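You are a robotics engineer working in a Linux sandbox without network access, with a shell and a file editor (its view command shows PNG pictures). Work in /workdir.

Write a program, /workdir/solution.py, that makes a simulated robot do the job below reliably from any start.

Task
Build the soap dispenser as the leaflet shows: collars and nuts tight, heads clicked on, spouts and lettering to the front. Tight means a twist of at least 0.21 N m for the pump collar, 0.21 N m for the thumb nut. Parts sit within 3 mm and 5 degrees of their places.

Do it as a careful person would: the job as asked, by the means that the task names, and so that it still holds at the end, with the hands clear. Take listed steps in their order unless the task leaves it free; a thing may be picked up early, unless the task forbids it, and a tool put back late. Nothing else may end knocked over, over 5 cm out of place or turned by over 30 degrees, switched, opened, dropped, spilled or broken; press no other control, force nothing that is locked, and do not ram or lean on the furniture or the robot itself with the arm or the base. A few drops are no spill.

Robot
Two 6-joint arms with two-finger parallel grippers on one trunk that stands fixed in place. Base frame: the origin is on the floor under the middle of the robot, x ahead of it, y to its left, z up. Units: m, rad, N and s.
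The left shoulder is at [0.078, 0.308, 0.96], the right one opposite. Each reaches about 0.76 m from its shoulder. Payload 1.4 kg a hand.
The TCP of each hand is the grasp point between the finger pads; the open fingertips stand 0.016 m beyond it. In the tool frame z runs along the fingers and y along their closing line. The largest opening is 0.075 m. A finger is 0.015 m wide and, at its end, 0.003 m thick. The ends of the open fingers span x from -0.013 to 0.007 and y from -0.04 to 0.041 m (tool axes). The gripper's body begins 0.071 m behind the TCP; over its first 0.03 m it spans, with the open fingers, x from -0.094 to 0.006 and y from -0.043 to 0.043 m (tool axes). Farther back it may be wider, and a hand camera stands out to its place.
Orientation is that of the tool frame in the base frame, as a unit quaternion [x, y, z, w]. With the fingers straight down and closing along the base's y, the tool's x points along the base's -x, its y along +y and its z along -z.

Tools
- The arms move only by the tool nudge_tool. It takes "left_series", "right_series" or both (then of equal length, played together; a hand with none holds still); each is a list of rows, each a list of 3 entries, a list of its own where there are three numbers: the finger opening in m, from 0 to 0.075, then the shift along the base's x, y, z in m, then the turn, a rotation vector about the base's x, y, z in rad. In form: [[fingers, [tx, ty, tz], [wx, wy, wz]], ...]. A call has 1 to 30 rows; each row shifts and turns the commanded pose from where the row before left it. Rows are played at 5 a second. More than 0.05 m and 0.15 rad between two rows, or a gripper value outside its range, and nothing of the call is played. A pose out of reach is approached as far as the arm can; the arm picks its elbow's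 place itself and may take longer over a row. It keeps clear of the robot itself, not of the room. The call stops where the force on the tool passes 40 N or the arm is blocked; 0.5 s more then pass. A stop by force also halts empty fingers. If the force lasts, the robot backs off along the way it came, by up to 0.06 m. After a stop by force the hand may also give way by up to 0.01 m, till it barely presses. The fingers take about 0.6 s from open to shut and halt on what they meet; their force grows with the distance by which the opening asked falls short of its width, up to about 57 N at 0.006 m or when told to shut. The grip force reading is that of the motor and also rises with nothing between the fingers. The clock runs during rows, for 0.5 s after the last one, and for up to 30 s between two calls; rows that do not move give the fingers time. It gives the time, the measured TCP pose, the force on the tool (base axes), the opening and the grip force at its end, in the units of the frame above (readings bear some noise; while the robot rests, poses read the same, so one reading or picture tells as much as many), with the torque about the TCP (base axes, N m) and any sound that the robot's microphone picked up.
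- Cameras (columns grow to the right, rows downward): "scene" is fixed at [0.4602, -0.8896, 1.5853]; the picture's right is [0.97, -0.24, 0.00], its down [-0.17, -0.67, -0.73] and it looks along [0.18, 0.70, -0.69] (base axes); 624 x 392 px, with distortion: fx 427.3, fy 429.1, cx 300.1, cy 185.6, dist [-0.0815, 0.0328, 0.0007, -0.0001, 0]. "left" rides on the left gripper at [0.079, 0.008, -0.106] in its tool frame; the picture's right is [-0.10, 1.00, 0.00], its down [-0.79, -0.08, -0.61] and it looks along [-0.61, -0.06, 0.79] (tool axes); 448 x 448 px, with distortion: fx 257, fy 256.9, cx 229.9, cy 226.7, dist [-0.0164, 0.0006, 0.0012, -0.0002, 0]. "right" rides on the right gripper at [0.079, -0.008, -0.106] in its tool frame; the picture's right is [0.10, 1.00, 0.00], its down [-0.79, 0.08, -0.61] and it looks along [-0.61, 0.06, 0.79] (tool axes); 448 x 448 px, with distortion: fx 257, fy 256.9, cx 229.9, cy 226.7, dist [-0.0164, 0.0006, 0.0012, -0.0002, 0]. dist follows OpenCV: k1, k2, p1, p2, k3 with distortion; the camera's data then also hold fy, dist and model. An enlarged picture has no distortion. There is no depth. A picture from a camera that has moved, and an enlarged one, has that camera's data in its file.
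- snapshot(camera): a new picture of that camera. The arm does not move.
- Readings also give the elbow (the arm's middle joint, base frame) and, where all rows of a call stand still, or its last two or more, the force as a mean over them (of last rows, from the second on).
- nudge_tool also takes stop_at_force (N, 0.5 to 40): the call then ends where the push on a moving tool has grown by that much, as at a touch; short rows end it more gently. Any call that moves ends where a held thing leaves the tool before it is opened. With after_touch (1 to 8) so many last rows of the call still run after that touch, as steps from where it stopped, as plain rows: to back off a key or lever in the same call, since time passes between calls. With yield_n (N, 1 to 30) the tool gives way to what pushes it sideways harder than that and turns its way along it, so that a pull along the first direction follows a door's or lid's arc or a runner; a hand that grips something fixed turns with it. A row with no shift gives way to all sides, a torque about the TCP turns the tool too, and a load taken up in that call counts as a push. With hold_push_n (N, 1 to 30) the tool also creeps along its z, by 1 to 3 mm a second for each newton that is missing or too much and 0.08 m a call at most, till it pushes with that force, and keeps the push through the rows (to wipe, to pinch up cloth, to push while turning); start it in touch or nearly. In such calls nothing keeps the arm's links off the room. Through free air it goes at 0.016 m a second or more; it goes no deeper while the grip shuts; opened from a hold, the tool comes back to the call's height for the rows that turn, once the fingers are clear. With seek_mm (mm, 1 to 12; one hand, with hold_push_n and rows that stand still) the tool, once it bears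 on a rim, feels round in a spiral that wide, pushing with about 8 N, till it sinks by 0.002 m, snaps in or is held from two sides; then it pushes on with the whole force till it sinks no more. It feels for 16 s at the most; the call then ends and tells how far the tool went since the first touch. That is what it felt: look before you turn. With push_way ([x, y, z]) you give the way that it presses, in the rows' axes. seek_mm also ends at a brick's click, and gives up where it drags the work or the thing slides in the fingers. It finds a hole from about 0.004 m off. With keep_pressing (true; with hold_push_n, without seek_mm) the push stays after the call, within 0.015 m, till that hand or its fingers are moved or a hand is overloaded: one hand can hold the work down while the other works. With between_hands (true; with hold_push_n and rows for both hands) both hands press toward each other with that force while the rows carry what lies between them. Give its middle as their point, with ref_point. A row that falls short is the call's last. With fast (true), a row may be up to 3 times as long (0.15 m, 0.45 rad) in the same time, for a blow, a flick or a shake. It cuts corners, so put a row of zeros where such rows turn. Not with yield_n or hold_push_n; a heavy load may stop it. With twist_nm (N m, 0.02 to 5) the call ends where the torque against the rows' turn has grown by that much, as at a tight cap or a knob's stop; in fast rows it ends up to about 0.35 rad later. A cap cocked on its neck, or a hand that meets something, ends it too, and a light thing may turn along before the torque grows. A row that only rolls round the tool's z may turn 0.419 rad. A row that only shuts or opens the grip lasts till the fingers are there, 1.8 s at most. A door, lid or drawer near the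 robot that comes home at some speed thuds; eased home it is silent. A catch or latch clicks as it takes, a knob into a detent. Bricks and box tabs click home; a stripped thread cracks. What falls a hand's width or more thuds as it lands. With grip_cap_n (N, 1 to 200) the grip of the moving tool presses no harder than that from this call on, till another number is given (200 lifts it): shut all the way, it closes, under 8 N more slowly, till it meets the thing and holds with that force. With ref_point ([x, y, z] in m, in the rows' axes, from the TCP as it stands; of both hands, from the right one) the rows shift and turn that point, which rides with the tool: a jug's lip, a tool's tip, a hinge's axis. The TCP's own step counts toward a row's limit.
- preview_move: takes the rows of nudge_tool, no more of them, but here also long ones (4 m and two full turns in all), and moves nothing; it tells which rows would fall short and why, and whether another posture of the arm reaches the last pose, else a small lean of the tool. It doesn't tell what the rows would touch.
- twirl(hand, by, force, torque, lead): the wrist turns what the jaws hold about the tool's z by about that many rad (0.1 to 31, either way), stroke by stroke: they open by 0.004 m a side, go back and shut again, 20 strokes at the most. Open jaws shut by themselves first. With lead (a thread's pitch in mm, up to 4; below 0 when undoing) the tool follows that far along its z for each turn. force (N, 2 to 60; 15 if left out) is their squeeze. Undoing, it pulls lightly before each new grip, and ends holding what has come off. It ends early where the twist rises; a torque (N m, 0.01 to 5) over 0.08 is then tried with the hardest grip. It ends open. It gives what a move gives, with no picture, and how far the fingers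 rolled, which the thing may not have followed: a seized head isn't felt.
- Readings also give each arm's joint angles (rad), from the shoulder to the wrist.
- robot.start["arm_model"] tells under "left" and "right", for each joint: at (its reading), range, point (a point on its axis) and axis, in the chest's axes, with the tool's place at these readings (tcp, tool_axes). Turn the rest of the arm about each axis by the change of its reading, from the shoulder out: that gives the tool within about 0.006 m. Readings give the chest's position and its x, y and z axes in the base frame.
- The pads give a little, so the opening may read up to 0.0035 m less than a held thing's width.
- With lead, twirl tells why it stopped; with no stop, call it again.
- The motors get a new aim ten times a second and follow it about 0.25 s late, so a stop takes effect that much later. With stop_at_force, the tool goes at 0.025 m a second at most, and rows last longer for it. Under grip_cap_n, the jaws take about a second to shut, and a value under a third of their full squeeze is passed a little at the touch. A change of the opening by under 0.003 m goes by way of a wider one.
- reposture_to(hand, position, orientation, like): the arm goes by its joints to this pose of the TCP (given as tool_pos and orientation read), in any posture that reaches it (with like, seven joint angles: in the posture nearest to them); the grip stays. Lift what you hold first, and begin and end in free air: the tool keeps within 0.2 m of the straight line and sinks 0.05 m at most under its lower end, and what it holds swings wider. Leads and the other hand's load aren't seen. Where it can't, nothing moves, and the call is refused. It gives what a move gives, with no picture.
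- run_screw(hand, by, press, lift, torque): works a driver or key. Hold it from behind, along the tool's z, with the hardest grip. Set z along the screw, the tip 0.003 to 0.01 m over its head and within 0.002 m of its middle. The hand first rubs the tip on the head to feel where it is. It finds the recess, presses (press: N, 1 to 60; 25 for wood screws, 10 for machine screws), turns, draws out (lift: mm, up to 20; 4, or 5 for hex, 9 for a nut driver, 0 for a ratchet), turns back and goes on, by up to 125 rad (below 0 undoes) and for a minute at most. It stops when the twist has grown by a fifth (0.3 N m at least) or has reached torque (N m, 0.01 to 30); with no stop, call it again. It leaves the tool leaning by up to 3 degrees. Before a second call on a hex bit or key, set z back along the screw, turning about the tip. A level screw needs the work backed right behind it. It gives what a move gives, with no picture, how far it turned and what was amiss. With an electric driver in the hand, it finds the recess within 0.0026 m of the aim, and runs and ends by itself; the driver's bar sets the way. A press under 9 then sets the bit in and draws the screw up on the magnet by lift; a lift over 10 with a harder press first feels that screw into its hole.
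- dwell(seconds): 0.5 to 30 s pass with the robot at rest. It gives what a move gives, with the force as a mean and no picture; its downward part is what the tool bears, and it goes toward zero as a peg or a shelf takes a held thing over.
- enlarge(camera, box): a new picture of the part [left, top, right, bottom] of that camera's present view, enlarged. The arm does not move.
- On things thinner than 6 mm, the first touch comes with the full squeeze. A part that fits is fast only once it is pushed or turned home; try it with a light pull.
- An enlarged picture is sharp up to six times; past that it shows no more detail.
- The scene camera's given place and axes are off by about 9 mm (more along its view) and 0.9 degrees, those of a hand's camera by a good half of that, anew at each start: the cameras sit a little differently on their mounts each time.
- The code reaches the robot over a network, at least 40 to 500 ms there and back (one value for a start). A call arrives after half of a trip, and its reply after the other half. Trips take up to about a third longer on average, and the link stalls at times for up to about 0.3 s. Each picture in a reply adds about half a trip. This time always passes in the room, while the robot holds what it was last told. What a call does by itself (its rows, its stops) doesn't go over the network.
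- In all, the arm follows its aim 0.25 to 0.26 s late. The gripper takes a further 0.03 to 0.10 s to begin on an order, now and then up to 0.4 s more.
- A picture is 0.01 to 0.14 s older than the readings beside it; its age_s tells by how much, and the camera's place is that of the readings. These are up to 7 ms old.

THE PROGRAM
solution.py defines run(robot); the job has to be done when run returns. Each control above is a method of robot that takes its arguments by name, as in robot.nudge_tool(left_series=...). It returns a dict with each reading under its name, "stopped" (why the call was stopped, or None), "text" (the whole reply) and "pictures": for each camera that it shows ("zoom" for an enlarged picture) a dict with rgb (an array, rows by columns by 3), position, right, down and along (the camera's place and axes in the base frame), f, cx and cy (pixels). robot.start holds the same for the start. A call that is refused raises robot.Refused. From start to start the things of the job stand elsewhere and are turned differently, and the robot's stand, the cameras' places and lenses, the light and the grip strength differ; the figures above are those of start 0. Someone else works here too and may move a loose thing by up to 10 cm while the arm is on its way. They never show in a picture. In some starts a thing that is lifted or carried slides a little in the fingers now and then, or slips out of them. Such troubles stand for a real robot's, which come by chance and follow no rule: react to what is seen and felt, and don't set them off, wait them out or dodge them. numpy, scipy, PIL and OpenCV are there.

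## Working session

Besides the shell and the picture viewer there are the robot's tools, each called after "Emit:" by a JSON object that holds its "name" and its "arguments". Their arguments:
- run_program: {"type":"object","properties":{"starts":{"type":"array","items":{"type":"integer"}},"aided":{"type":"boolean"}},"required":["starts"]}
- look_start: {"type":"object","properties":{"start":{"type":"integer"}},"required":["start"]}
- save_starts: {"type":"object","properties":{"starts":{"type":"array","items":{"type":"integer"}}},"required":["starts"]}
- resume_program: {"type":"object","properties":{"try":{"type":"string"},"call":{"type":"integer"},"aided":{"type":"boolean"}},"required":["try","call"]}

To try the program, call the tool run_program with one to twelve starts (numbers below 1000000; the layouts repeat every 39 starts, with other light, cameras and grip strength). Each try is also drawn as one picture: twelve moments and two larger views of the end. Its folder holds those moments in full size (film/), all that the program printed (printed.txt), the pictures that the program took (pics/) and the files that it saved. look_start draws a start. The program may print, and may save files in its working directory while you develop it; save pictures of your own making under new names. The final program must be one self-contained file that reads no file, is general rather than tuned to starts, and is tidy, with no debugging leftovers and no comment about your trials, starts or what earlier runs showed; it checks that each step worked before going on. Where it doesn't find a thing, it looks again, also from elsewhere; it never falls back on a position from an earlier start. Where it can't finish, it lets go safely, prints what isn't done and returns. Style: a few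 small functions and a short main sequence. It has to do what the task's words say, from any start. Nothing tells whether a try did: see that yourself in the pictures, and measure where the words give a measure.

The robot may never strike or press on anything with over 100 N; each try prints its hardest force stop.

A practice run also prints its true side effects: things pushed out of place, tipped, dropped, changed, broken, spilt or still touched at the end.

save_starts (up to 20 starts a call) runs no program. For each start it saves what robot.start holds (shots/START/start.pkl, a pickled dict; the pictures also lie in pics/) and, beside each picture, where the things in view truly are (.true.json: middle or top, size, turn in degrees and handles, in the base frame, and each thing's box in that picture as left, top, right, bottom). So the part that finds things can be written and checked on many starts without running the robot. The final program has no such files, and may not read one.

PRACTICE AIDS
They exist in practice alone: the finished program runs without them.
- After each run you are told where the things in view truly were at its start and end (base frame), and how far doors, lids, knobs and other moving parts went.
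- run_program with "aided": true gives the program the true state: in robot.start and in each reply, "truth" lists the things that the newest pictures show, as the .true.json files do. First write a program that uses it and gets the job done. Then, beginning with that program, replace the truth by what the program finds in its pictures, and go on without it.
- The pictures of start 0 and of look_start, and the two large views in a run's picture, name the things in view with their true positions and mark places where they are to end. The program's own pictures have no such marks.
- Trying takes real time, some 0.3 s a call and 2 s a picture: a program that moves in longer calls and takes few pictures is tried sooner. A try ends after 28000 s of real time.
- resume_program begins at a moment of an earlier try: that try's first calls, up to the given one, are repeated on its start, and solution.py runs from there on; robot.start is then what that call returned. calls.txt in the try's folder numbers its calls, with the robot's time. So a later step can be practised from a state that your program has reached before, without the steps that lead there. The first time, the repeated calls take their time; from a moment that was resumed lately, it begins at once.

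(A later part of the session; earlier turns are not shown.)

View /workdir/dev/v.png

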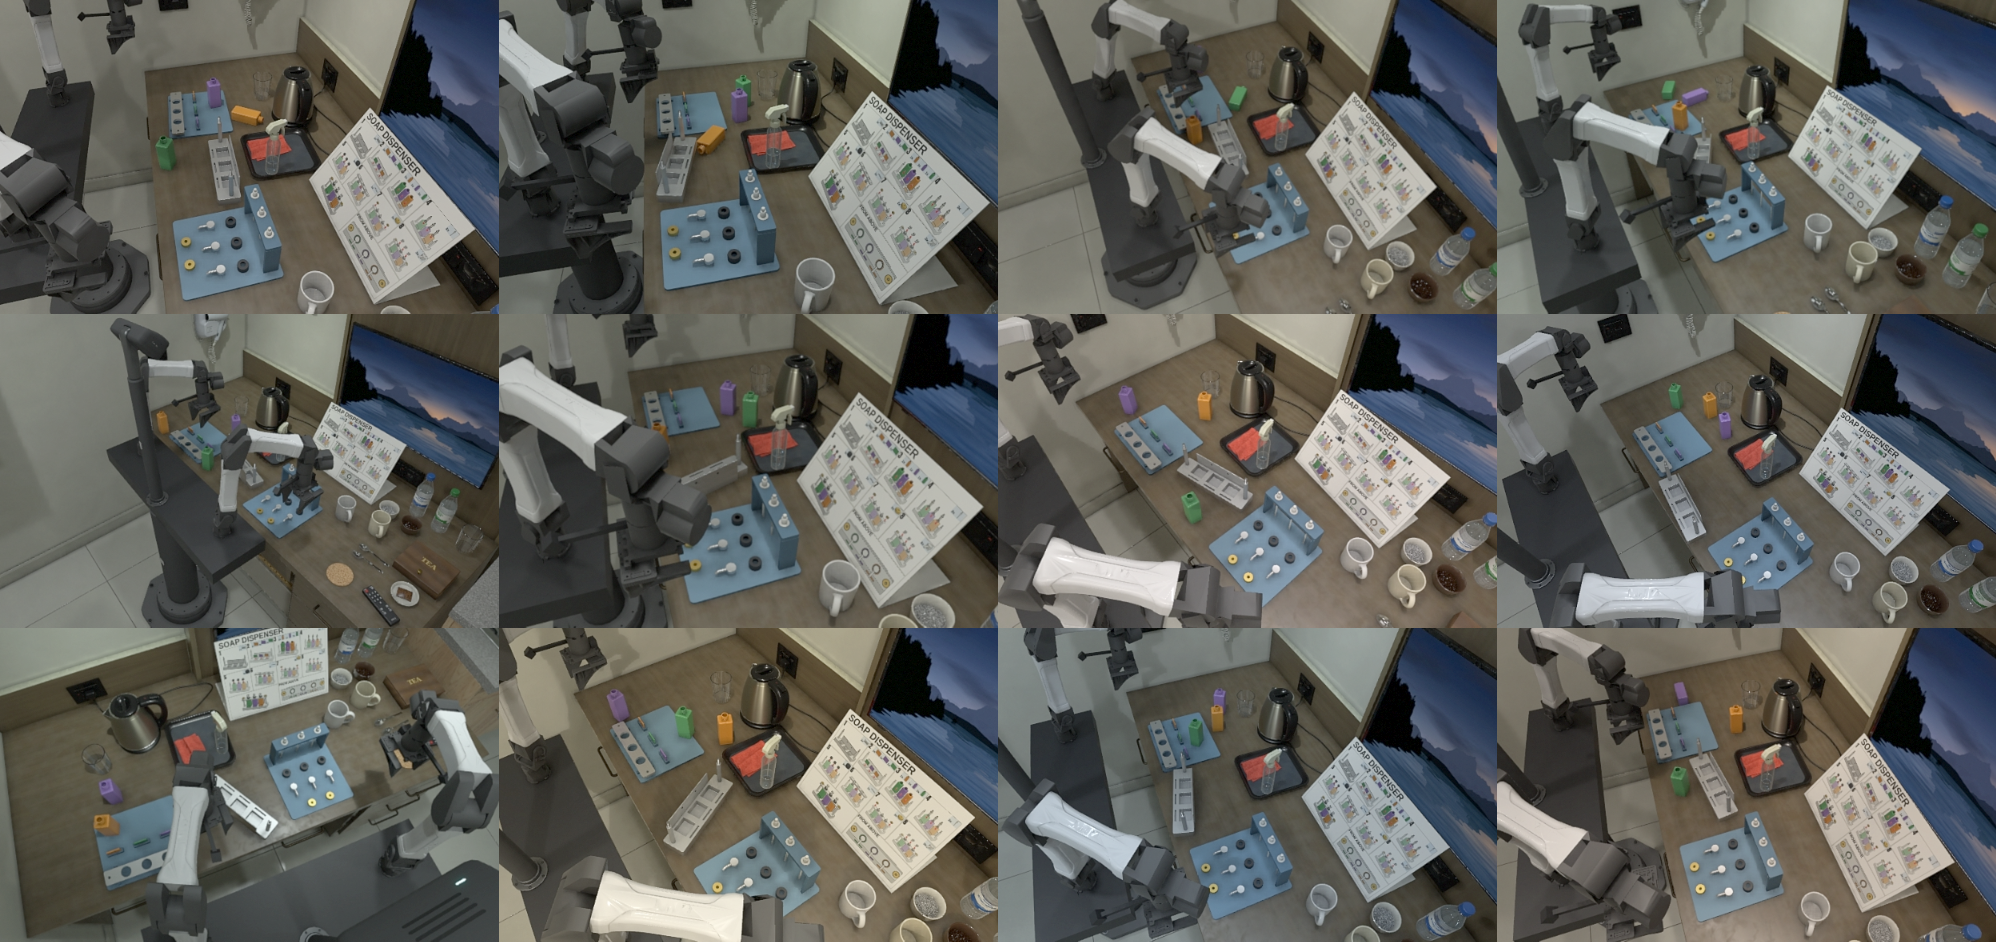

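```bash
cd /workdir; wc -l src/*.py; cat src/a_geom.py src/b_shape.py
```

```text
  164 src/a_geom.py
  261 src/b_shape.py
  280 src/c_see.py
  293 src/d_arm.py
  175 src/e_cell.py
  226 src/f_move.py
   92 src/g_plan.py
  209 src/h_hand.py
   76 src/i_screw.py
  141 src/j_clear.py
   81 src/z_main.py
 1998 total
"""Builds the soap dispenser with two soft, loosely calibrated arms.

The hand cameras fit edge models of the parts.  One Kalman filter turns these fits into the places of
all things and the errors of the arms, so each part is steered home by what is seen next to it.
Every part has its origin under its middle, z up and its front towards -x.
"""
import collections
import contextlib
import copy
import functools
import itertools

import cv2
import numpy as np
from scipy.spatial import ConvexHull
from scipy.spatial.transform import Rotation

MM = 1e-3
DEG = np.pi / 180
X, Y, Z = range(3)
UP = np.array([0., 0., 1.])
TABLE, MAT = .75, .008


class Trouble(Exception):
    """A step did not work out."""


class Lost(Trouble):
    """A thing is not where it was believed to be."""

    def __init__(self, thing):
        super().__init__(f'lost sight of the {thing.name}')
        self.thing = thing


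# ---------------------------------------------------------------- geometry

def shift(*p):
    T = np.eye(4)
    T[:3, 3] = p[0] if len(p) == 1 else p
    return T


def turn(axis, angle):
    T = np.eye(4)
    i, j = (axis + 1) % 3, (axis + 2) % 3
    T[i, i] = T[j, j] = np.cos(angle)
    T[j, i] = np.sin(angle)
    T[i, j] = -T[j, i]
    return T


def inv(T):
    out = np.eye(4)
    out[:3, :3] = T[:3, :3].T
    out[:3, 3] = -T[:3, 3] @ T[:3, :3]
    return out


def apply(T, points):
    return np.asarray(points) @ T[:3, :3].T + T[:3, 3]


def unit(v):
    return v / (np.linalg.norm(v, axis=-1, keepdims=True) + 1e-12)


def exp6(d):
    T = shift(d[:3])
    T[:3, :3] = Rotation.from_rotvec(d[3:]).as_matrix()
    return T


def log6(T):
    return np.r_[T[:3, 3], Rotation.from_matrix(T[:3, :3]).as_rotvec()]


def adjoint(T):
    R, (x, y, z) = T[:3, :3], T[:3, 3]
    return np.block([[R, np.array([[0, -z, y], [z, 0, -x], [-y, x, 0]]) @ R], [0 * R, R]])


def gap(A, B):
    """The shift of the origin and the turn that take pose A to pose B, in the outer axes."""
    return np.r_[B[:3, 3] - A[:3, 3], Rotation.from_matrix(B[:3, :3] @ A[:3, :3].T).as_rotvec()]


def nudged(T, d):
    """The pose that lies the gap d from T."""
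    out = exp6(d) @ T
    out[:3, 3] = T[:3, 3] + d[:3]
    return out


def between(A, B, share):
    return nudged(A, share * gap(A, B))


def heading(T):
    return np.arctan2(T[1, 0], T[0, 0])


def wrap(angle):
    return (angle + np.pi) % (2 * np.pi) - np.pi


def doubt(level, height=0., tilt=0., yaw=0.):
    """Standard deviations of a pose, given in mm and degrees."""
    return np.array([level * MM, level * MM, height * MM, tilt * DEG, tilt * DEG, yaw * DEG]) + 1e-5


def hand_at(point, yaw, pitch):
    """A tool pose: fingers down, then swung forward by pitch, with forward lying along yaw."""
    return shift(point) @ turn(Z, yaw) @ turn(Y, np.pi - pitch)


# ---------------------------------------------------------------- arm kinematics

SHOULDER, UPPER, FORE, RISE, WRIST, CRANK, FINGER = .02, .264, .245, .06, .074, .044, .1663
AXES = Z, Y, Y, Y, X, Z
LINKS = np.eye(4), shift(SHOULDER, 0, 0), shift(0, 0, UPPER), shift(FORE, 0, RISE), shift(0, 0, -WRIST), np.eye(4)
FLANGE = shift(-CRANK, 0, -FINGER) @ turn(Y, np.pi)
MASSES = np.array([0, 1.3, 1, .45, .35, .75])
CENTROIDS = np.array([[0, 0, 0, 1], [0, 0, .13, 1], [.125, 0, .05, 1], [0, 0, -.05, 1], [0, 0, -.01, 1], [0, 0, -.08, 1]])
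STRAIGHT = -np.arctan2(FORE, RISE)
LOWEST = np.array([-2.5, -.7, STRAIGHT + .15, -3.07, -1.5, -2.02])
HIGHEST = np.array([2.5, 2.02, 1.45, -.07, 1.5, 2.02])


def joint_frames(base, q):
    """The frames of the six joints, followed by that of the tool."""
    frames = [shift(base)]
    for link, axis, angle in zip(LINKS, AXES, q):
        frames.append(frames[-1] @ link @ turn(axis, angle))
    return np.array(frames[1:] + [frames[-1] @ FLANGE])


def joint_twists(frames, about):
    """How each joint (column) moves the point about and turns the tool."""
    axes = frames[range(6), :3, AXES]
    return np.c_[np.cross(axes, about - frames[:6, :3, 3]), axes].T


def gravity_torques(frames):
    lift = [joint_twists(frames, (frame @ centroid)[:3])[Z] for frame, centroid in zip(frames, CENTROIDS)]
    return -9.8 * MASSES @ np.tril(lift)


def solve_joints(base, T):
    """Elbow-up joint angles for one or many tool poses; a pose out of reach gets a straight elbow."""
    x, y, z = np.moveaxis((T @ [-CRANK, 0, -FINGER, 1])[..., :3] - base, -1, 0)
    swing = np.arctan2(y, x)
    c, s = np.cos(swing)[..., None], np.sin(swing)[..., None]
    R = T[..., :3, :3] * [-1, 1, -1]
    ahead, aside = c * R[..., 0, :] + s * R[..., 1, :], c * R[..., 1, :] - s * R[..., 0, :]
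    lean = np.arctan2(ahead[..., 2], R[..., 2, 2])
    r, h = np.hypot(x, y) - SHOULDER + WRIST * np.sin(lean), z + WRIST * np.cos(lean)
    fore = np.hypot(FORE, RISE)
    bend = np.arccos(np.clip((r * r + h * h - UPPER ** 2 - fore ** 2) / (2 * UPPER * fore), -1, 1))
    upper = np.arctan2(r, h) - np.arctan2(fore * np.sin(bend), UPPER + fore * np.cos(bend))
    elbow = bend + STRAIGHT
    return np.stack([swing, upper, elbow, lean - upper - elbow, -np.arcsin(np.clip(aside[..., 2], -1, 1)),
                     np.arctan2(aside[..., 0], aside[..., 1])], -1)


# ---------------------------------------------------------------- models of things (given in mm)

def circle(radius, z, x=0., y=0., count=40):
    t = np.linspace(0, 2 * np.pi, count, endpoint=False)
    return np.c_[x + radius * np.cos(t), y + radius * np.sin(t), np.full(count, z)]


def oblong(xs, ys, z, radius=0.):
    corners = np.array([[xs[1], ys[1]], [xs[0], ys[1]], [xs[0], ys[0]], [xs[1], ys[0]]])
    centres = corners - radius * np.array([[1, 1], [-1, 1], [-1, -1], [1, -1]])
    t = (np.arange(4)[:, None] + np.linspace(0, 1, 5 if radius else 1)) * np.pi / 2
    flat = (centres[:, None] + radius * np.stack([np.cos(t), np.sin(t)], 2)).reshape(-1, 2)
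    return np.c_[flat, np.full(len(flat), z)]


def about(middle, half):
    return middle - half, middle + half


class Shape:
    """Convex solids, whose outlines show as edges, and creases drawn on them."""

    def __init__(self, colour=None, turns=1):
        self.colour, self.turns = colour, [turn(Z, 2 * np.pi * k / turns) for k in range(turns)]
        self.points, self.creases, self.solids = np.zeros((0, 3)), np.zeros((0, 2), int), []
        self.blocks, self.cloud, self.core = np.zeros((0, 7)), np.zeros((0, 3)), np.zeros((0, 3))
        self.rests, self.grips = [np.eye(4)], []

    def add(self, points):
        self.points = np.r_[self.points, np.asarray(points) * MM]
        return np.arange(len(self.points) - len(points), len(self.points))

    def crease(self, points, closed=True):
        ids = self.add(points)
        self.creases = np.r_[self.creases, np.c_[ids, np.roll(ids, -1)][:len(ids) if closed else -1]]
        return self

    def solid(self, *parts, rounding=0., outlined=True):
        """Adds the hull of these points, a rounded block around it, and points all over and well inside it."""
        ids = self.add(np.concatenate(parts))
        planes = np.unique(ConvexHull(self.points[ids]).equations.round(6), axis=0)
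        self.solids.append((ids, planes, outlined))
        low, high = self.points[ids].min(0), self.points[ids].max(0)
        self.blocks = np.r_[self.blocks, [[*(low + high) / 2, *(high - low) / 2, rounding * MM]]]
        grid = np.array(list(itertools.product(*(np.linspace(a, b, min(int((b - a) / .014) + 3, 21))
                                                 for a, b in zip(low, high)))))
        grid = grid[(grid @ planes[:, :3].T + planes[:, 3]).max(1) < 2 * MM]
        self.cloud = np.r_[self.cloud, grid]
        some = np.random.default_rng(0).choice(grid, int(2.5 * len(grid) ** .45))
        self.core = np.r_[self.core, some + np.clip((low + high) / 2 - some, -.005, .005) * .6]
        return self

    def box(self, xs, ys, zs, radius=0.):
        low, high = (oblong(xs, ys, z, radius) for z in zs)
        if not radius:
            for edge in zip(low, high):
                self.crease(edge, closed=False)
        return self.solid(low, high, rounding=radius).crease(high).crease(low)

    def lathe(self, *profile, x=0., y=0., rims=()):
        """A convex turned solid through (radius, z) points; rims lists the points that show as creases."""
        for i in rims:
            self.crease(circle(*profile[i], x, y))
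        return self.solid(*(circle(*point, x, y) for point in profile), rounding=max(profile)[0])

    def pipe(self, start, end, radius):
        ring = circle(radius, 0, count=16)
        ring = ring[:, :1] * [0, 1, 0] + ring[:, 1:2] * np.cross(unit(np.subtract(end, start)), [0, 1, 0])
        return self.solid(start + ring, end + ring)

    def middle(self):
        return (self.points.min(0) + self.points.max(0)) / 2

    def resting(self, *leans):
        """Sets the ways to rest on a floor, each as a turn about the thing's own z and a tilt, in degrees."""
        self.rests = []
        for spin, tilt in leans:
            T = turn(Y, tilt * DEG) @ turn(Z, spin * DEG) @ shift(-self.middle())
            self.rests.append(shift(0, 0, -apply(T, self.points)[:, Z].min()) @ T)
        return self

    def held(self, point, width, yaws, pitches, cost=0.):
        """Adds grips that pinch the thing about this point."""
        for yaw, pitch in itertools.product(yaws, pitches):
            tool = hand_at(np.array(point) * MM, yaw * DEG, pitch * DEG) @ shift(-PINCH)
            balls = hand_balls(width * MM + .006)
            if (self.distance(apply(tool, balls[:, :3])) > balls[:, 3]).all():
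                self.grips.append(Grip(tool, width * MM, cost))
        return self

    def distance(self, points):
        centres, halves, rounding = self.blocks[:, :3], self.blocks[:, 3:6], self.blocks[:, 6]
        outside = lambda a, b: np.hypot(np.maximum(a, 0), np.maximum(b, 0)) + np.minimum(np.maximum(a, b), 0)
        x, y, z = np.moveaxis(abs(points[..., None, :] - centres) - halves, -1, 0)
        return outside(outside(x + rounding, y + rounding) - rounding, z).min(-1)

    def hides(self, points, eye, grow):
        """Which of these points cannot be seen from the eye when the solids are grown."""
        hidden, rays = np.zeros(len(points), bool), unit(points - eye)
        middles, radii = self.blocks[:, :3] - eye, np.linalg.norm(self.blocks[:, 3:6], axis=1) + .003
        grazed = (middles ** 2).sum(1) - (rays @ middles.T) ** 2 < radii ** 2
        for k in np.flatnonzero(grazed.any(0)):
            near, planes = grazed[:, k], self.solids[k][1]
            at_point = points[near] @ planes[:, :3].T + planes[:, 3] - grow
            at_eye = planes[:, :3] @ eye + planes[:, 3] - grow
            crossing = at_point / (at_point - at_eye + 1e-12)
            enters = np.where(at_point > 0, np.where(at_eye > 0, 2, crossing), 0).max(1)
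            leaves = np.where((at_eye > 0) & (at_point <= 0), crossing, 1).min(1)
            hidden[near] |= enters < leaves
        return hidden


# ---------------------------------------------------------------- the hand

Grip = collections.namedtuple('Grip', 'tool width cost')
WIDEST = .075
PINCH = np.array([-1, 0, 9]) * MM     # the spot on the pads that meets a part
FINGER_EDGE = np.array([(-59.7, 2.9, -47), (-17.2, .1, .1), (-4.2, 0, 14.2), (6, .1, 14.9), (6.4, 2.8, 16),
                        (6.6, 7.8, -12.6), (6.6, 15.8, -31.9)])
FINGER_BALLS = np.array([(5, 14.5, 1.5), (-3, 13, 1.5), (4.5, 6, 2), (-9, 6, 2), (4, -3, 2.5), (-6, -3, 2.5),
                         (-17, -3, 2), (3, -13, 4), (-11, -13, 4), (-26, -13, 3), (0, -30, 6), (-18, -30, 6),
                         (-40, -30, 5), (-52, -40, 7), *((x, -54, 10) for x in (-3, -24, -45, -65)), (-82, -60, 10)])
BODY_BALLS = np.array([(x, y, -93, 23) for x in (-72, -44, -16) for y in (-21, 21)] + [
    (x, y, -78, 10) for x, ys in ((-87, range(-36, 37, 12)), (-66, (-36, 36)), (-44, (-36, 36))) for y in ys] + [
    (-44, 0, -130, 36), (-44, 0, -170, 40), (20, 0, -125, 12), (55, 0, -120, 12), (86, 0, -114, 24)])


@functools.lru_cache(None)
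def hand_shape(opening):
    """The hand as its camera sees it, at an opening in mm."""
    shape = Shape()
    tip = [(-4.2, 0, 14.2), (6.4, 0, 16), (6.4, 2.8, 16), (-17.2, 0, 0)]
    neck = [(6.6, 0, -12.6), (6.6, 7.8, -12.6), (-28.6, 0, -12.6)]
    root = [(6.6, 0, -56), (6.6, 27, -56), (-68, 2, -56), (-68, 20, -56)]
    for side in 1, -1:
        edge, *rings = ((np.array(ring) + [0, opening / 2, 0]) * [1, side, 1] for ring in (FINGER_EDGE, tip, neck, root))
        shape.crease(edge, closed=False).solid(*rings[:2], outlined=False).solid(*rings[1:], outlined=False)
    return shape.solid(*(oblong((-94, 10), (-70, 70), z) for z in (-60, -75)), outlined=False)


@functools.lru_cache(None)
def limb_shapes(margin):
    """Boxes around the forearm and around the hand's body, grown by a margin in mm."""
    def boxes(*spans):
        shape = Shape()
        for span in spans:
            shape.box(*(np.array(span) + [-margin, margin]))
        return shape
    return (boxes([(-40, 285), (-45, 45), (-40, 100)]),
            boxes([(-95, 10), (-46, 46), (-115, margin / 2 - 71)], [(-85, 0), (-42, 42), (-270, -115)],
                  [(0, 112), (-30, 30), (-145, -90)]))


def hand_balls(opening):
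    """Spheres (x, y, z, radius) that fill the hand."""
    x, z, radius = FINGER_BALLS.T * MM
    return np.concatenate([np.c_[x, side * (opening / 2 + radius), z, radius] for side in (1, -1)] + [BODY_BALLS * MM])


# ---------------------------------------------------------------- the kit

AROUND, SQUARE, STEEP = range(0, 360, 15), range(0, 360, 90), (8, 15, 22, 30, 38, 46)
ROWS = {'green': 68, 'purple': 0, 'orange': -68}
POSTS = 124, -124


def bracket_shape():
    shape = Shape('grey').box((-43, 28), (-138, 138), (0, 26), 5).box((28, 30.9), (-100, 100), (0, 74.3))
    for y in ROWS.values():
        shape.crease(oblong(about(0, 21.7), about(y, 24.8), 26)).crease(oblong(about(-34, 2.65), about(y, 22.9), 26))
    for y in POSTS:
        shape.lathe((7, 26), (7, 113.8), y=y, rims=[1]).lathe((3.8, 113.8), (3.8, 135.3), (3.1, 136), y=y)
        shape.crease(circle(3.5, 28, 59.7, np.sign(y) * 34, 16)[:, ::-1])
    for y in POSTS:
        shape.held((0, y, 62), 14, range(0, 360, 20), (25, 38, 50, 62))
    return shape


def plate_shape(colour):
    shape = Shape(colour).box((-1.95, 1.95), (-21.9, 21.9), (0, 29.9)).resting((0, 90), (180, 90))
    return shape.held((0, 0, 24), 44, (0,), STEEP).held((0, 0, 24), 4, (90, 270), STEEP, .7)


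def refill_shape(colour):
    rings = [oblong(about(0, 16.1 + 5 * np.sin(t)), about(0, 19.1 + 5 * np.sin(t)), z, 5 * np.sin(t) + .01)
             for t in np.linspace(0, np.pi / 2, 4) for z in (5 - 5 * np.cos(t), 104 + 5 * np.cos(t))]
    shape = Shape(colour, 2).solid(*rings, rounding=5).lathe((11.4, 109), (11.4, 123), (10.9, 124))
    shape.crease(circle(8.5, 124)).resting((0, 0), (0, 90), (90, 90))
    for z, cost in (88, 0), (62, .2), (30, .8):
        shape.held((0, 0, z), 48, (0, 180), range(-180, 180, 12), cost)
        shape.held((0, 0, z), 42, (90, 270), range(-180, 180, 12), cost)
    return shape.held((0, 0, 119), 23, AROUND, (20, 35, 50, 62), 1)


def insert_shape():
    shape = Shape('grey', 24).lathe((2.55, 0), (2.55, 73)).lathe((2.55, 73), (7.5, 83), (7.5, 113))
    shape.lathe((11.6, 113), (11.6, 115), rims=[1]).lathe((6.45, 115), (6.45, 129.8), (5.5, 130.8))
    shape.lathe((3.95, 130.8), (3.95, 138.2), (3.2, 139)).resting((0, 85.4))
    return shape.held((0, 0, 125), 13, AROUND, (22, 30, 38, 46, 54))


def collar_shape():
    shape = Shape('black', 24).lathe((15.5, 0), (15.5, 14.2), (14.5, 17), rims=[2]).crease(circle(7.15, 17))
    return shape.held((0, 0, 11), 31, AROUND, STEEP)


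def with_bar(shape, z):
    shape.box((-23, 23), (-138, 138), (z, z + 8), 6)
    for radius, ys in (17.1, ROWS.values()), (4.55, POSTS):
        for y in ys:
            shape.crease(circle(radius, z + 8, y=y))
    return shape


def bar_shape():
    return with_bar(Shape('grey', 2), 0).held((0, 0, 6), 46, (90, 270), STEEP)


def nut_shape():
    shape = Shape('gold', 24).lathe((13.9, 4.1), (13.9, 13.3), (13, 14.2), rims=[2]).crease(circle(4.3, 14.2))
    shape.lathe((7.2, 0), (7.2, 4.1))
    return shape.held((0, 0, 10.5), 28, AROUND, STEEP)


def head_shape():
    shape = Shape('grey').lathe((12, 9.6), (12, 19.1), (11, 20.2), rims=[1, 2]).lathe((6.4, 0), (6.4, 9.6))
    shape.pipe((-11, 0, 15.8), (-30, 0, 15.8), 3.8).pipe((-30, 0, 15.8), (-36, 0, 11), 3.8)
    return shape.held((0, 0, 15), 24, range(-60, 61, 15), STEEP)


def left_mat_shape(stocked=False):
    shape = Shape('blue').box((-35, 204), (-142.4, 142.4), (-8, 0), 10)
    blue = shape.core[shape.core[:, X] > .04]
    for y in 100, -100:
        shape.box((-29.8, 29.8), about(y, 5), (0, 8))
    for y in 90, 0, -90:
        shape.box(about(75, 7.7), about(y, 27.7), (0, 10.5), 2)
        if stocked:
            shape.box(about(75, 1.95), about(y, 21.9), (0, 29.9))
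    if stocked:
        with_bar(shape, 8)
    shape.core = blue
    return shape


def right_mat_shape():
    shape = Shape('blue').box((-230, 29.7), (-120, 120), (-7.3, 0), 10).box((-20, 20), (-100, 100), (106.8, 116.2), 4)
    for y in 96.2, -96.2:
        shape.box((-19.3, 19.3), about(y, 3.8), (0, 106.8))
    return shape


def room_shape():
    """The table, its cluttered back and the wall, as they lie around the right mat."""
    shape = Shape()
    for xs, ys, zs in (((-280, 600), (-900, 1030), (-200, -8)), ((55, 600), (-900, 460), (-8, 230)),
                       ((172, 600), (460, 1030), (-8, 230)), ((-900, 600), (1030, 1100), (-200, 700))):
        shape.box(xs, ys, zs)
    return shape
```

```bash
cd /workdir; cat src/d_arm.py
```

```text
# ---------------------------------------------------------------- what is believed about poses

class Belief:
    """A Kalman filter over the errors of all its members: arms, cameras and things."""

    def __init__(self):
        self.cov, self.members = np.zeros((0, 0)), []

    def join(self, member, size):
        member.belief, member.slot = self, slice(len(self.cov), len(self.cov) + size)
        self.cov = np.pad(self.cov, (0, size))
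        self.members.append(member)

    def fade(self, slot, keep, spread):
        """Scales down what is known of some errors and adds fresh doubt to them."""
        keep = keep * np.ones(len(spread))
        self.cov[slot] *= keep[:, None]
        self.cov[:, slot] *= keep
        self.cov[slot, slot] += np.diag(np.square(spread))

    def relation(self, viewer, thing):
        """The pose of a thing in the viewer's frame, and how it changes with the errors."""
        pose = thing.pose()
        return inv(viewer.pose()) @ pose, adjoint(inv(pose)) @ (thing.twists() - viewer.twists())

    def expect(self, viewer, thing):
        pose, J = self.relation(viewer, thing)
        return pose, J @ self.cov @ J.T

    def learn(self, viewer, thing, seen, weight, pull=0):
        total = np.zeros(len(self.cov))
        for _ in range(3):
            pose, J = self.relation(viewer, thing)
            gain = self.cov @ J.T @ np.linalg.inv(np.eye(6) + weight @ J @ self.cov @ J.T)
            step = gain @ (weight @ (log6(inv(pose) @ seen) + J @ total) + pull) - total
            total += step
            for member in self.members:
                member.correct(step[member.slot])
        self.cov -= gain @ weight @ J @ self.cov
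        self.cov = (self.cov + self.cov.T) / 2


class Thing:
    """Something with a pose in the frame of its parent: the room (None), an arm or another thing."""

    def __init__(self, belief, name, shape=None):
        self.name, self.shape, self.parent, self.local = name, shape, None, None
        belief.join(self, 6)

    def put(self, parent, local, spread, pivot=None):
        self.parent, self.local = parent, local
        self.belief.fade(self.slot, 0, 0 * spread)
        self.loosen(spread, pivot)

    def loosen(self, spread, pivot=None):
        """Adds doubt, in the parent's axes and about the thing's origin or a pivot."""
        lever = adjoint(np.eye(4) if pivot is None else shift(pivot - self.local[:3, 3]))
        self.belief.cov[self.slot, self.slot] += lever * spread ** 2 @ lever.T

    def forget(self):
        self.parent, self.local = None, None

    def placed(self):
        return self.local is not None and (not isinstance(self.parent, Thing) or self.parent.placed())

    def outer(self):
        return self.parent.pose() if self.parent else np.eye(4)

    def pose(self):
        return self.outer() @ self.local

    def twists(self):
        J = self.parent.twists() if self.parent else np.zeros((6, len(self.belief.cov)))
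        J[:, self.slot] = adjoint(self.outer() @ shift(self.local[:3, 3]))
        return J

    def correct(self, step):
        if self.local is not None:
            self.local = nudged(self.local, step)


# ---------------------------------------------------------------- one arm

FRICTION = np.array([[7.5, 3, 4.5, 12.5, 14, 13.5], [0, 2.5, 2.5, 7, 0, 0]]) * 1e-3     # rad, and rad per N m of load
STIFFNESS = np.array([80, 80, 80, 10, 10, 10])           # N m per rad
# A joint's error is an offset, a sag under gravity, a backlash and a drift that changes as the arm moves.
ERRORS = np.array([[0] * 6, [0, 1, 3, 7, 7, 0], [-3, -1, 0, 0, -2, -3], [0] * 6]) * 1e-3
ERROR_SPREAD = np.array([[35] * 6, [0, 1, 2, 5, 5, 0], [1.5, 1, 1, 1, 2, 2], [1.5, 1.5, 2, 4, 4, 4]]) * 1e-3


class Arm:
    def __init__(self, robot, belief, name):
        self.robot, self.name, self.side = robot, name, 1 if name == 'left' else -1
        self.base, self.lens = np.array([.06, .3 * self.side, .96]), robot.start['pictures'][name]
        gripper_grey = self.lens['rgb'][370:440, 160:300].mean((0, 1))
        self.balance = gripper_grey.mean() / gripper_grey
        belief.join(self, ERRORS.size)
        belief.fade(self.slot, 0, ERROR_SPREAD.ravel())
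        self.errors, self.way, self.sag, self.held, self.snapped = ERRORS.copy(), np.zeros(6), np.zeros(6), None, False
        self.opening, self.command = WIDEST, self.tool_reading(robot.start)
        self.q = solve_joints(self.base, self.command)
        self.read(robot.start)
        self.mount = inv(self.command) @ camera_pose(self.lens)
        self.camera = Thing(belief, 'camera')
        self.camera.put(self, self.mount, doubt(4.5, 4.5, .4, .4))

    def tool_reading(self, reply):
        T = shift(reply[self.name + '_tool_pos'])
        T[:3, :3] = Rotation.from_quat(reply[self.name + '_orientation']).as_matrix()
        return T

    def read(self, reply):
        self.width, self.squeeze = reply[self.name + '_gripper_width'], reply[self.name + '_gripper_force']
        self.twist = reply[self.name + '_ft_torque'][Z]
        self.snapped |= 'snap' in reply['text']
        self.arrive(solve_joints(self.base, self.tool_reading(reply)))

    def arrive(self, q, jolt=0.):
        keep = np.exp(-np.linalg.norm(q - self.q) / .6 - jolt)
        self.q = q
        self.errors[-1] *= keep
        self.belief.fade(slice(self.slot.stop - 6, self.slot.stop), keep, ERROR_SPREAD[-1] * np.sqrt(1 - keep ** 2))

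    def causes(self, q):
        return np.array([np.ones(6), gravity_torques(joint_frames(self.base, q)), self.way, np.ones(6)])

    def error(self, q):
        return (self.errors * self.causes(q)).sum(0)

    def dead_band(self, q):
        """How far friction lets each joint trail its command."""
        return FRICTION[0] + FRICTION[1] * abs(gravity_torques(joint_frames(self.base, q)))

    def joints(self):
        return self.q + self.error(self.q)

    def frames(self):
        return joint_frames(self.base, self.joints())

    def pose(self):
        return self.frames()[-1]

    def bodies(self, margin=0):
        frames, shapes = self.frames(), (*limb_shapes(margin), hand_shape(round(self.width / MM)))
        return list(zip(shapes, frames[[2, 6, 6]]))

    def twists(self):
        J = np.zeros((6, len(self.belief.cov)))
        J[:, self.slot] = np.tile(joint_twists(self.frames(), np.zeros(3)), 4) * self.causes(self.q).ravel()
        return J

    def correct(self, step):
        self.errors += step.reshape(-1, 6)

    def slack(self, T):
        """How far the joints stay from their limits in one or many tool poses."""
        q = solve_joints(self.base, T)
        read = q - self.errors[0]
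        return np.minimum(np.minimum(read - LOWEST, HIGHEST - read).min(-1), q[..., 2] - LOWEST[2])

    def send(self, commands, **options):
        """Plays commanded joint angles, one a row."""
        rows, limit = [], np.array([.049, .148]) * (3 if options.get('fast') else 1)
        for q in commands:
            target = joint_frames(self.base, np.clip(q, LOWEST, HIGHEST))[-1]
            step = gap(self.command, target)
            count = int((np.linalg.norm(step.reshape(2, 3), axis=1) / limit).max()) + 1
            rows += [[self.opening, *(step / count).reshape(2, 3).tolist()]] * count
            self.command = target
        for first in range(0, len(rows), 30):
            reply = self.robot.nudge_tool(**{self.name + '_series': rows[first:first + 30]}, **options)
            self.read(reply)
            if reply['stopped'] or 'out of reach' in reply['text']:
                self.command = self.tool_reading(reply)
                raise Trouble(f'the {self.name} arm was stopped: {reply["stopped"] or "out of reach"}')
        return reply

    def follow(self, path, pace=1., hold=2, lead=0, **options):
        """Moves along true joint angles, leading each joint by its dead band; tells which way each went last."""
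        path = np.array([self.q] + [q - self.error(q) for q in path])
        tools = [joint_frames(self.base, q)[-1] for q in path]
        steps = np.linalg.norm(np.reshape(list(map(gap, tools, tools[1:])), (-1, 2, 3)), axis=2)
        along = np.r_[0, np.cumsum((steps / [.04, .125]).max(1) / pace + 1e-6)]
        count = int(along[-1] + 1.6 * min(along[-1], 1)) + 1
        speed = np.minimum(np.minimum(.55 * np.arange(1, count + 1), .15 * np.arange(count, 0, -1) ** 1.6), 1)
        marks = np.cumsum(speed) / speed.sum() * along[-1]
        commands, anchor, way = [], self.q, np.zeros(6)
        for q in np.transpose([np.interp(marks, along, joint) for joint in path.T]):
            moves = abs(q - anchor) > .003
            way, anchor = np.where(moves, np.sign(q - anchor), way), np.where(moves, q, anchor)
            commands.append(q + self.sag + lead + self.dead_band(q) * way - self.errors[2] * (way - self.way) * abs(way))
        self.way = np.where(way, way, self.way)
        self.send(commands + commands[-1:] * hold, **options)
        return way

    def sweep(self, poses, **options):
        """Moves through tool poses in free air, by the joints."""
        corners = [self.joints(), *solve_joints(self.base, np.array(poses))]
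        way = self.follow([q for a, b in zip(corners, corners[1:]) for q in np.linspace(a, b, 7)[1:]], **options)
        lag = solve_joints(self.base, self.command) - self.q - self.dead_band(self.q) * way
        self.sag = np.clip(self.sag + .3 * np.clip(lag - self.sag, -.02, .02) * abs(way), -.02, .02)

    def slide(self, *poses, pace=.4, **options):
        """Moves through tool poses along straight lines."""
        corners = [self.pose(), *poses]
        line = [between(a, b, share) for a, b in zip(corners, poses) for share in (.25, .5, .75, 1)]
        self.follow(solve_joints(self.base, np.array(line)), pace, **options)

    def miss(self, target, tip, above):
        """How far the tool's point tip is off a target and how the joints change that.

        With a height above the target, the miss is that of the spot where sinking would bring it down.
        """
        frames = self.frames()
        now = frames[-1] @ shift(tip)
        miss, J = gap(now, target @ shift(tip)), joint_twists(frames, now[:3, 3])
        shear = np.eye(6) - np.outer(J[:, 1] / J[Z, 1] * [1, 1, 0, 1, 1, 1] * bool(above), np.eye(6)[Z])
        return shear @ miss + above * np.eye(6)[Z], shear @ J

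    def trim(self, target, tip, allowed, above=0, tries=6):
        """Taps the sticky joints until the miss is as small as allowed; tells whether it already was."""
        urge, asked, before = np.zeros(6), np.zeros(6), self.q
        for count in range(tries):
            miss, J = self.miss(target, tip, above)
            if (abs(miss) < allowed).all():
                return count == 0
            step = least_effort(J / allowed[:, None], miss / allowed)
            stuck = (step * asked > 0) & ((self.q - before) * np.sign(asked) < .4 * abs(asked))
            urge = np.where(stuck, np.minimum(urge + .35, 1), 0)
            tap = np.sign(step) * self.dead_band(self.q) * (1.25 + urge) + np.clip(1.4 * step, -.02, .02)
            asked, before = step, self.q
            self.send(self.q + self.sag + step + np.outer([1, 0, 0], tap * (step != 0)))
            self.way = np.clip(self.way + (self.q - before) * (step != 0) / .0025, -1, 1)
        return False

    def pushing(self, force):
        """How far the commanded joint angles must lead for the fingers to push with a force."""
        frames = self.frames()
        return force @ joint_twists(frames, apply(frames[-1], PINCH))[:3] / STIFFNESS

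    def sink(self, depth, force):
        """Lowers the hand by its shoulder alone; tells whether it got so deep without pressing harder than force."""
        height, push = lambda: apply(self.pose(), PINCH)[Z], -2
        floor, self.way[1] = height() - depth, 1
        while height() > floor and push <= force:
            before, lead = height(), self.sag + self.pushing(-max(push, 0) * UP)
            lead[1] += self.dead_band(self.q)[1] + .014 + .004 * min(push, 0)
            self.send([self.q + lead] * 2)
            push = push + max(1, push / 3) if before - height() < .7 * MM else min(push, max(push - 1, -2))
        return height() <= floor

    def press(self, force):
        lead = self.sag + self.pushing(-force * UP)
        lead[1] += self.dead_band(self.q)[1]
        self.send([self.q + lead] * 2)

    def relax(self, opening):
        """Stops bearing on what the fingers hold, then opens them."""
        self.send([self.q + self.sag] * 2)
        self.grip(opening)

    def grip(self, opening, force=200):
        self.opening = float(np.clip(opening, 0, WIDEST))
        self.send([solve_joints(self.base, self.command)], grip_cap_n=force)

    def photograph(self, points=None, margin=.01):
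        """An enlarged view of these points of the room, or the whole view."""
        size = len(self.lens['rgb']) - 1
        middle, half = np.full(2, size / 2), size / 2
        if points is not None:
            seen = apply(inv(self.camera.pose()), points)
            depth = np.maximum(seen[:, 2:], .04)
            pixels = np.clip(seen[:, :2] / depth * self.lens['f'] + [self.lens['cx'], self.lens['cy']], 0, size)
            half = np.clip(np.ptp(pixels, axis=0).max() / 2 + margin * self.lens['f'] / depth.mean(), 38, half)
            middle = np.clip((pixels.min(0) + pixels.max(0)) / 2, half, size - half)
        picture = self.robot.enlarge(camera=self.name, box=np.r_[middle - half, middle + half].tolist())['pictures']['zoom']
        self.arrive(solve_joints(self.base, camera_pose(picture) @ inv(self.mount)), .03)
        return View(picture, self.balance)


def least_effort(J, miss):
    """Joint steps that remove a scaled miss, sparing the big joints and leaving alone all that it can."""
    ease = np.array([1.5, 1.5, 1, 6, 6, 6]) * 1e-3 * max(1, abs(miss).max() / 2)
    solve = lambda free: ease * free * np.linalg.solve(
        (J * ease * free).T @ (J * ease * free) + .1 * np.eye(6), (J * ease * free).T @ miss)
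    free = np.ones(6)
    for joint in 2, 0, 1, 5, 3, 4:
        trial = free * (np.arange(6) != joint)
        if abs(miss - J @ solve(trial)).max() < .7:
            free = trial
    return solve(free)
```

```bash
cd /workdir; cat src/e_cell.py
```

```text
# ---------------------------------------------------------------- the work place and how it is looked at

NESTED, ADRIFT = doubt(1.5, .4, 2, 2), doubt(60, .4, .3, 8)


def apparent_radius(view, arm, shape):
    """About how many pixels a shape on the table reaches from its middle."""
    return view.focus / (arm.camera.pose()[Z, 3] - TABLE) * np.linalg.norm(np.ptp(shape.points, axis=0)) / 2.4


class Seat(collections.namedtuple('Seat', 'parent local entry clear mouth rest lead')):
    """Where a part belongs.

    Above that place it meets the tight fit at entry, is free of all at clear and meets its thread, whose pitch is
    lead, at rest; mouth is the height of the tight fit's rim.
    """

    def pose(self):
        return self.parent.pose() @ self.local

    def height(self, thing):
        return (inv(self.pose()) @ thing.pose())[Z, 3]

    def holds(self, thing):
        return thing.parent is self.parent and self.height(thing) < .0025 + (self.entry if self.lead else 0)


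def seats(cell):
    """Every part with its seat, in the leaflet's order."""
    def on(parent, x, y, z, entry, clear=0, mouth=0, rest=0, lead=0):
        sizes = np.array([entry, clear or entry, mouth or entry, rest, lead]) * MM
        return Seat(parent, shift(x * MM, y * MM, z * MM), *sizes)

    bracket, rows = cell.bracket, sorted(ROWS.values())
    return {**{plate: on(bracket, -34, y, 15, 11) for plate, y in zip(cell.plates[::-1], rows)},
            **{refill: on(bracket, 0, y, 5, 21) for refill, y in zip(cell.refills[::-1], rows)},
            **{insert: on(refill, 0, 0, 11.5, 35.5, 112.5, 112.5) for insert, refill in zip(cell.inserts, cell.refills)},
            **{collar: on(refill, 0, 0, 111.5, 15, 39, rest=9.5, lead=3) for collar, refill in zip(cell.collars, cell.refills)},
            cell.bar: on(bracket, 0, 0, 113.8, 22.2, 41),
            **{nut: on(bracket, 0, y, 121.8, 14.2, rest=9, lead=1.25) for nut, y in zip(cell.nuts, POSTS)},
            **{head: on(insert, 0, 0, 130.8, 8.2) for head, insert in zip(cell.heads, cell.inserts)}}


class Cell:
    """The arms, the things, and what the cameras tell about them."""

    def __init__(self, robot):
        self.belief = belief = Belief()
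        self.left, self.right = self.arms = [Arm(robot, belief, name) for name in ('left', 'right')]
        self.mats = [Thing(belief, 'left mat', left_mat_shape(True)), Thing(belief, 'right mat', right_mat_shape())]
        self.room, self.shelf = room_shape(), Shape().box((-100, 130), (-420, 420), (840, 895))
        self.bracket = Thing(belief, 'bracket', bracket_shape())
        self.plates = [Thing(belief, colour + ' plate', plate_shape(colour)) for colour in ROWS]
        self.refills = [Thing(belief, colour + ' refill', refill_shape(colour)) for colour in ROWS]
        self.inserts, self.collars, self.heads, self.nuts = (
            [Thing(belief, f'{name} {k + 1}', shape()) for k in range(count)] for name, shape, count in (
                ('insert', insert_shape, 3), ('collar', collar_shape, 3), ('head', head_shape, 3),
                ('nut', nut_shape, 2)))
        self.bar = Thing(belief, 'lock bar', bar_shape())
        self.things = [member for member in belief.members if getattr(member, 'shape', None)]
        self.seats, self.missing = seats(self), {}

    def other(self, arm):
        return self.arms[arm is self.left]

    def known(self, *but):
        return [thing for thing in self.things if thing.placed() and thing not in but]

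    def floor(self, points):
        """Index of the mat under each point, or -1 for the table."""
        index = np.full(len(points), -1)
        for k, mat in enumerate(self.mats):
            if mat.local is not None:
                block = mat.shape.blocks[0]
                index[(abs(apply(inv(mat.pose()), points) - block[:3]) < block[3:6])[:, :2].all(1)] = k
        return index

    def hang_screens(self, view, arm, thing):
        to_camera = inv(arm.camera.pose())
        view.screens = [(other.shape, to_camera @ other.pose(), 0 if other is thing.parent else .6 * MM)
                        for other in self.known(thing)]
        view.screens += [(shape, to_camera @ pose, 4 * MM) for shape, pose in self.other(arm).bodies()]
        view.screens += [(arm.bodies()[-1][0], to_camera @ arm.pose(), 1.5 * MM)]

    def measure(self, view, arm, thing, least=GOOD_FIT):
        """Fits a thing near where it is believed to be, and learns from the fit if it is good."""
        self.hang_screens(view, arm, thing)
        fit = best_fit(view, thing.shape, *self.belief.expect(arm.camera, thing))
        good = fit is not None and fit.surprise < 45 and (fit.score > .38 or fit.count >= 25 and fit.merit() > least)
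        if good:
            self.belief.learn(arm.camera, thing, fit.pose, fit.weight, fit.pull)
        return good

    def look(self, arm, *things, at=None, margin=.012, least=GOOD_FIT):
        """Measures things in one picture that frames them, or the points at; tells which were seen."""
        points = np.concatenate([apply(thing.pose(), thing.shape.points) for thing in things]) if at is None else at
        view = arm.photograph(points, margin)
        return [self.measure(view, arm, thing, least) for thing in things]

    def measure_fingers(self, arm):
        """Learns from the fingers' outline how the camera sits on the hand."""
        view = arm.photograph(apply(arm.pose(), np.zeros((1, 3))), arm.width / 2 + .024)
        fit = best_fit(view, hand_shape(round(arm.width / MM)), *self.belief.expect(arm.camera, arm), 5)
        good = fit is not None and fit.merit() > .25
        if good:
            self.belief.learn(arm.camera, arm, fit.pose, fit.weight, fit.pull)
        return good

    def resting_poses(self, view, arm, thing, region, spacing, yaws):
        """Batches of poses, turned alike, in which a thing could rest on pixels of its colour."""
        shape, camera = thing.shape, arm.camera.pose()
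        mask = cv2.dilate(view.mask(shape.colour).astype(np.uint8), np.ones((5, 5))) | view.blind
        pixels = np.mgrid[:view.size[0]:spacing, :view.size[1]:spacing].reshape(2, -1).T
        rays = view.rays(pixels[view.sample(mask, pixels) > 0]) @ camera[:3, :3].T
        rays = rays[rays[:, Z] < -.1]
        bulk = shape.blocks[shape.blocks[:, 3:6].prod(1).argmax(), :3]
        for rest in shape.rests:
            on = lambda level: camera[:3, 3] + rays * ((level + apply(rest, bulk)[Z] - camera[Z, 3]) / rays[:, Z])[:, None]
            places = on(TABLE + MAT * ((self.floor(on(TABLE + MAT / 2)) >= 0) | (thing in self.mats)))
            places = places[region(places)]
            for yaw in yaws(rest) if len(places) else ():
                poses = np.tile(turn(Z, yaw) @ rest, (len(places), 1, 1))
                poses[:, :3, 3] = places - poses[0, :3, :3] @ bulk
                yield poses

    def likely_poses(self, view, arm, thing, region, sector, spacing):
        shape, to_camera = thing.shape, inv(arm.camera.pose())
        step = np.clip(1.5 * spacing / apparent_radius(view, arm, shape), 3 * DEG, 15 * DEG)

        def yaws(rest):
            half = min(sector, np.pi / len(shape.turns)) if rest[Z, Z] ** 2 > .99 else np.pi
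            return np.arange(-int(half / step), int(half / step) + 1) * step

        batches, blurred = list(self.resting_poses(view, arm, thing, region, spacing, yaws)), view.blurred(spacing / 2)
        if not batches:
            return []
        poses = np.concatenate(batches)
        scores = np.concatenate([sightings(blurred, shape, to_camera, batch, spacing) for batch in batches])
        best = np.argsort(-scores)[:min(3000, (scores > scores.max() / 3).sum())]
        marks = np.c_[poses[best, :3, 3], poses[best, 2, :3] * .03, poses[best, :2, 2] * .03, poses[best, :2, 0] * .03 / len(shape.turns)]
        return [poses[best[k]] for k in peaks(scores[best], marks, .018, 6)]

    def discover(self, view, arm, thing, region, sector=np.pi, nests=()):
        """Searches a view for a thing that sits in one of its nests, or rests in a region, turned within a sector."""
        thing.forget()
        self.hang_screens(view, arm, thing)
        view.blind = view.shadow(*view.screens[-4:])
        spacing = int(np.clip(apparent_radius(view, arm, thing.shape) / 16, 3, 11))
        for options in lambda: nests, lambda: [(None, T) for T in self.likely_poses(view, arm, thing, region, sector, spacing)]:
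            tried = [(*self.try_pose(view, arm, thing, *option, spacing), option) for option in options()]
            merit, fit, (parent, local) = max(tried, key=lambda entry: entry[0], default=(0, None, (None, None)))
            if merit > GOOD_FIND:
                thing.put(parent, local, NESTED if parent else ADRIFT)
                return fit
        thing.forget()

    def try_pose(self, view, arm, thing, parent, local, spacing):
        thing.put(parent, local, NESTED if parent else ADRIFT)
        if self.crowded(thing):
            return 0, None
        self.hang_screens(view, arm, thing)
        shape, (expected, cov) = thing.shape, self.belief.expect(arm.camera, thing)
        fit = best_fit(view, shape, expected, cov if parent else pinned(view, shape, expected, cov, spacing), 2)
        if not fit or fit.count < 20:
            return 0, None
        spill = 0 if parent else coloured_share(view, shape.colour, view.pixels(apply(fit.pose, halo(view, shape, fit.pose))))[0]
        return fit.merit() * fit.tint * (1 - spill / 2) ** 2, fit

    def crowded(self, thing):
        """Whether a thing, as it is believed to lie, would be deep inside another."""
        core = apply(thing.pose(), thing.shape.core)
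        return any((other.shape.distance(apply(inv(other.pose()), core)) < 0).mean() > .3
                   for other in self.known(thing, *self.mats))
```

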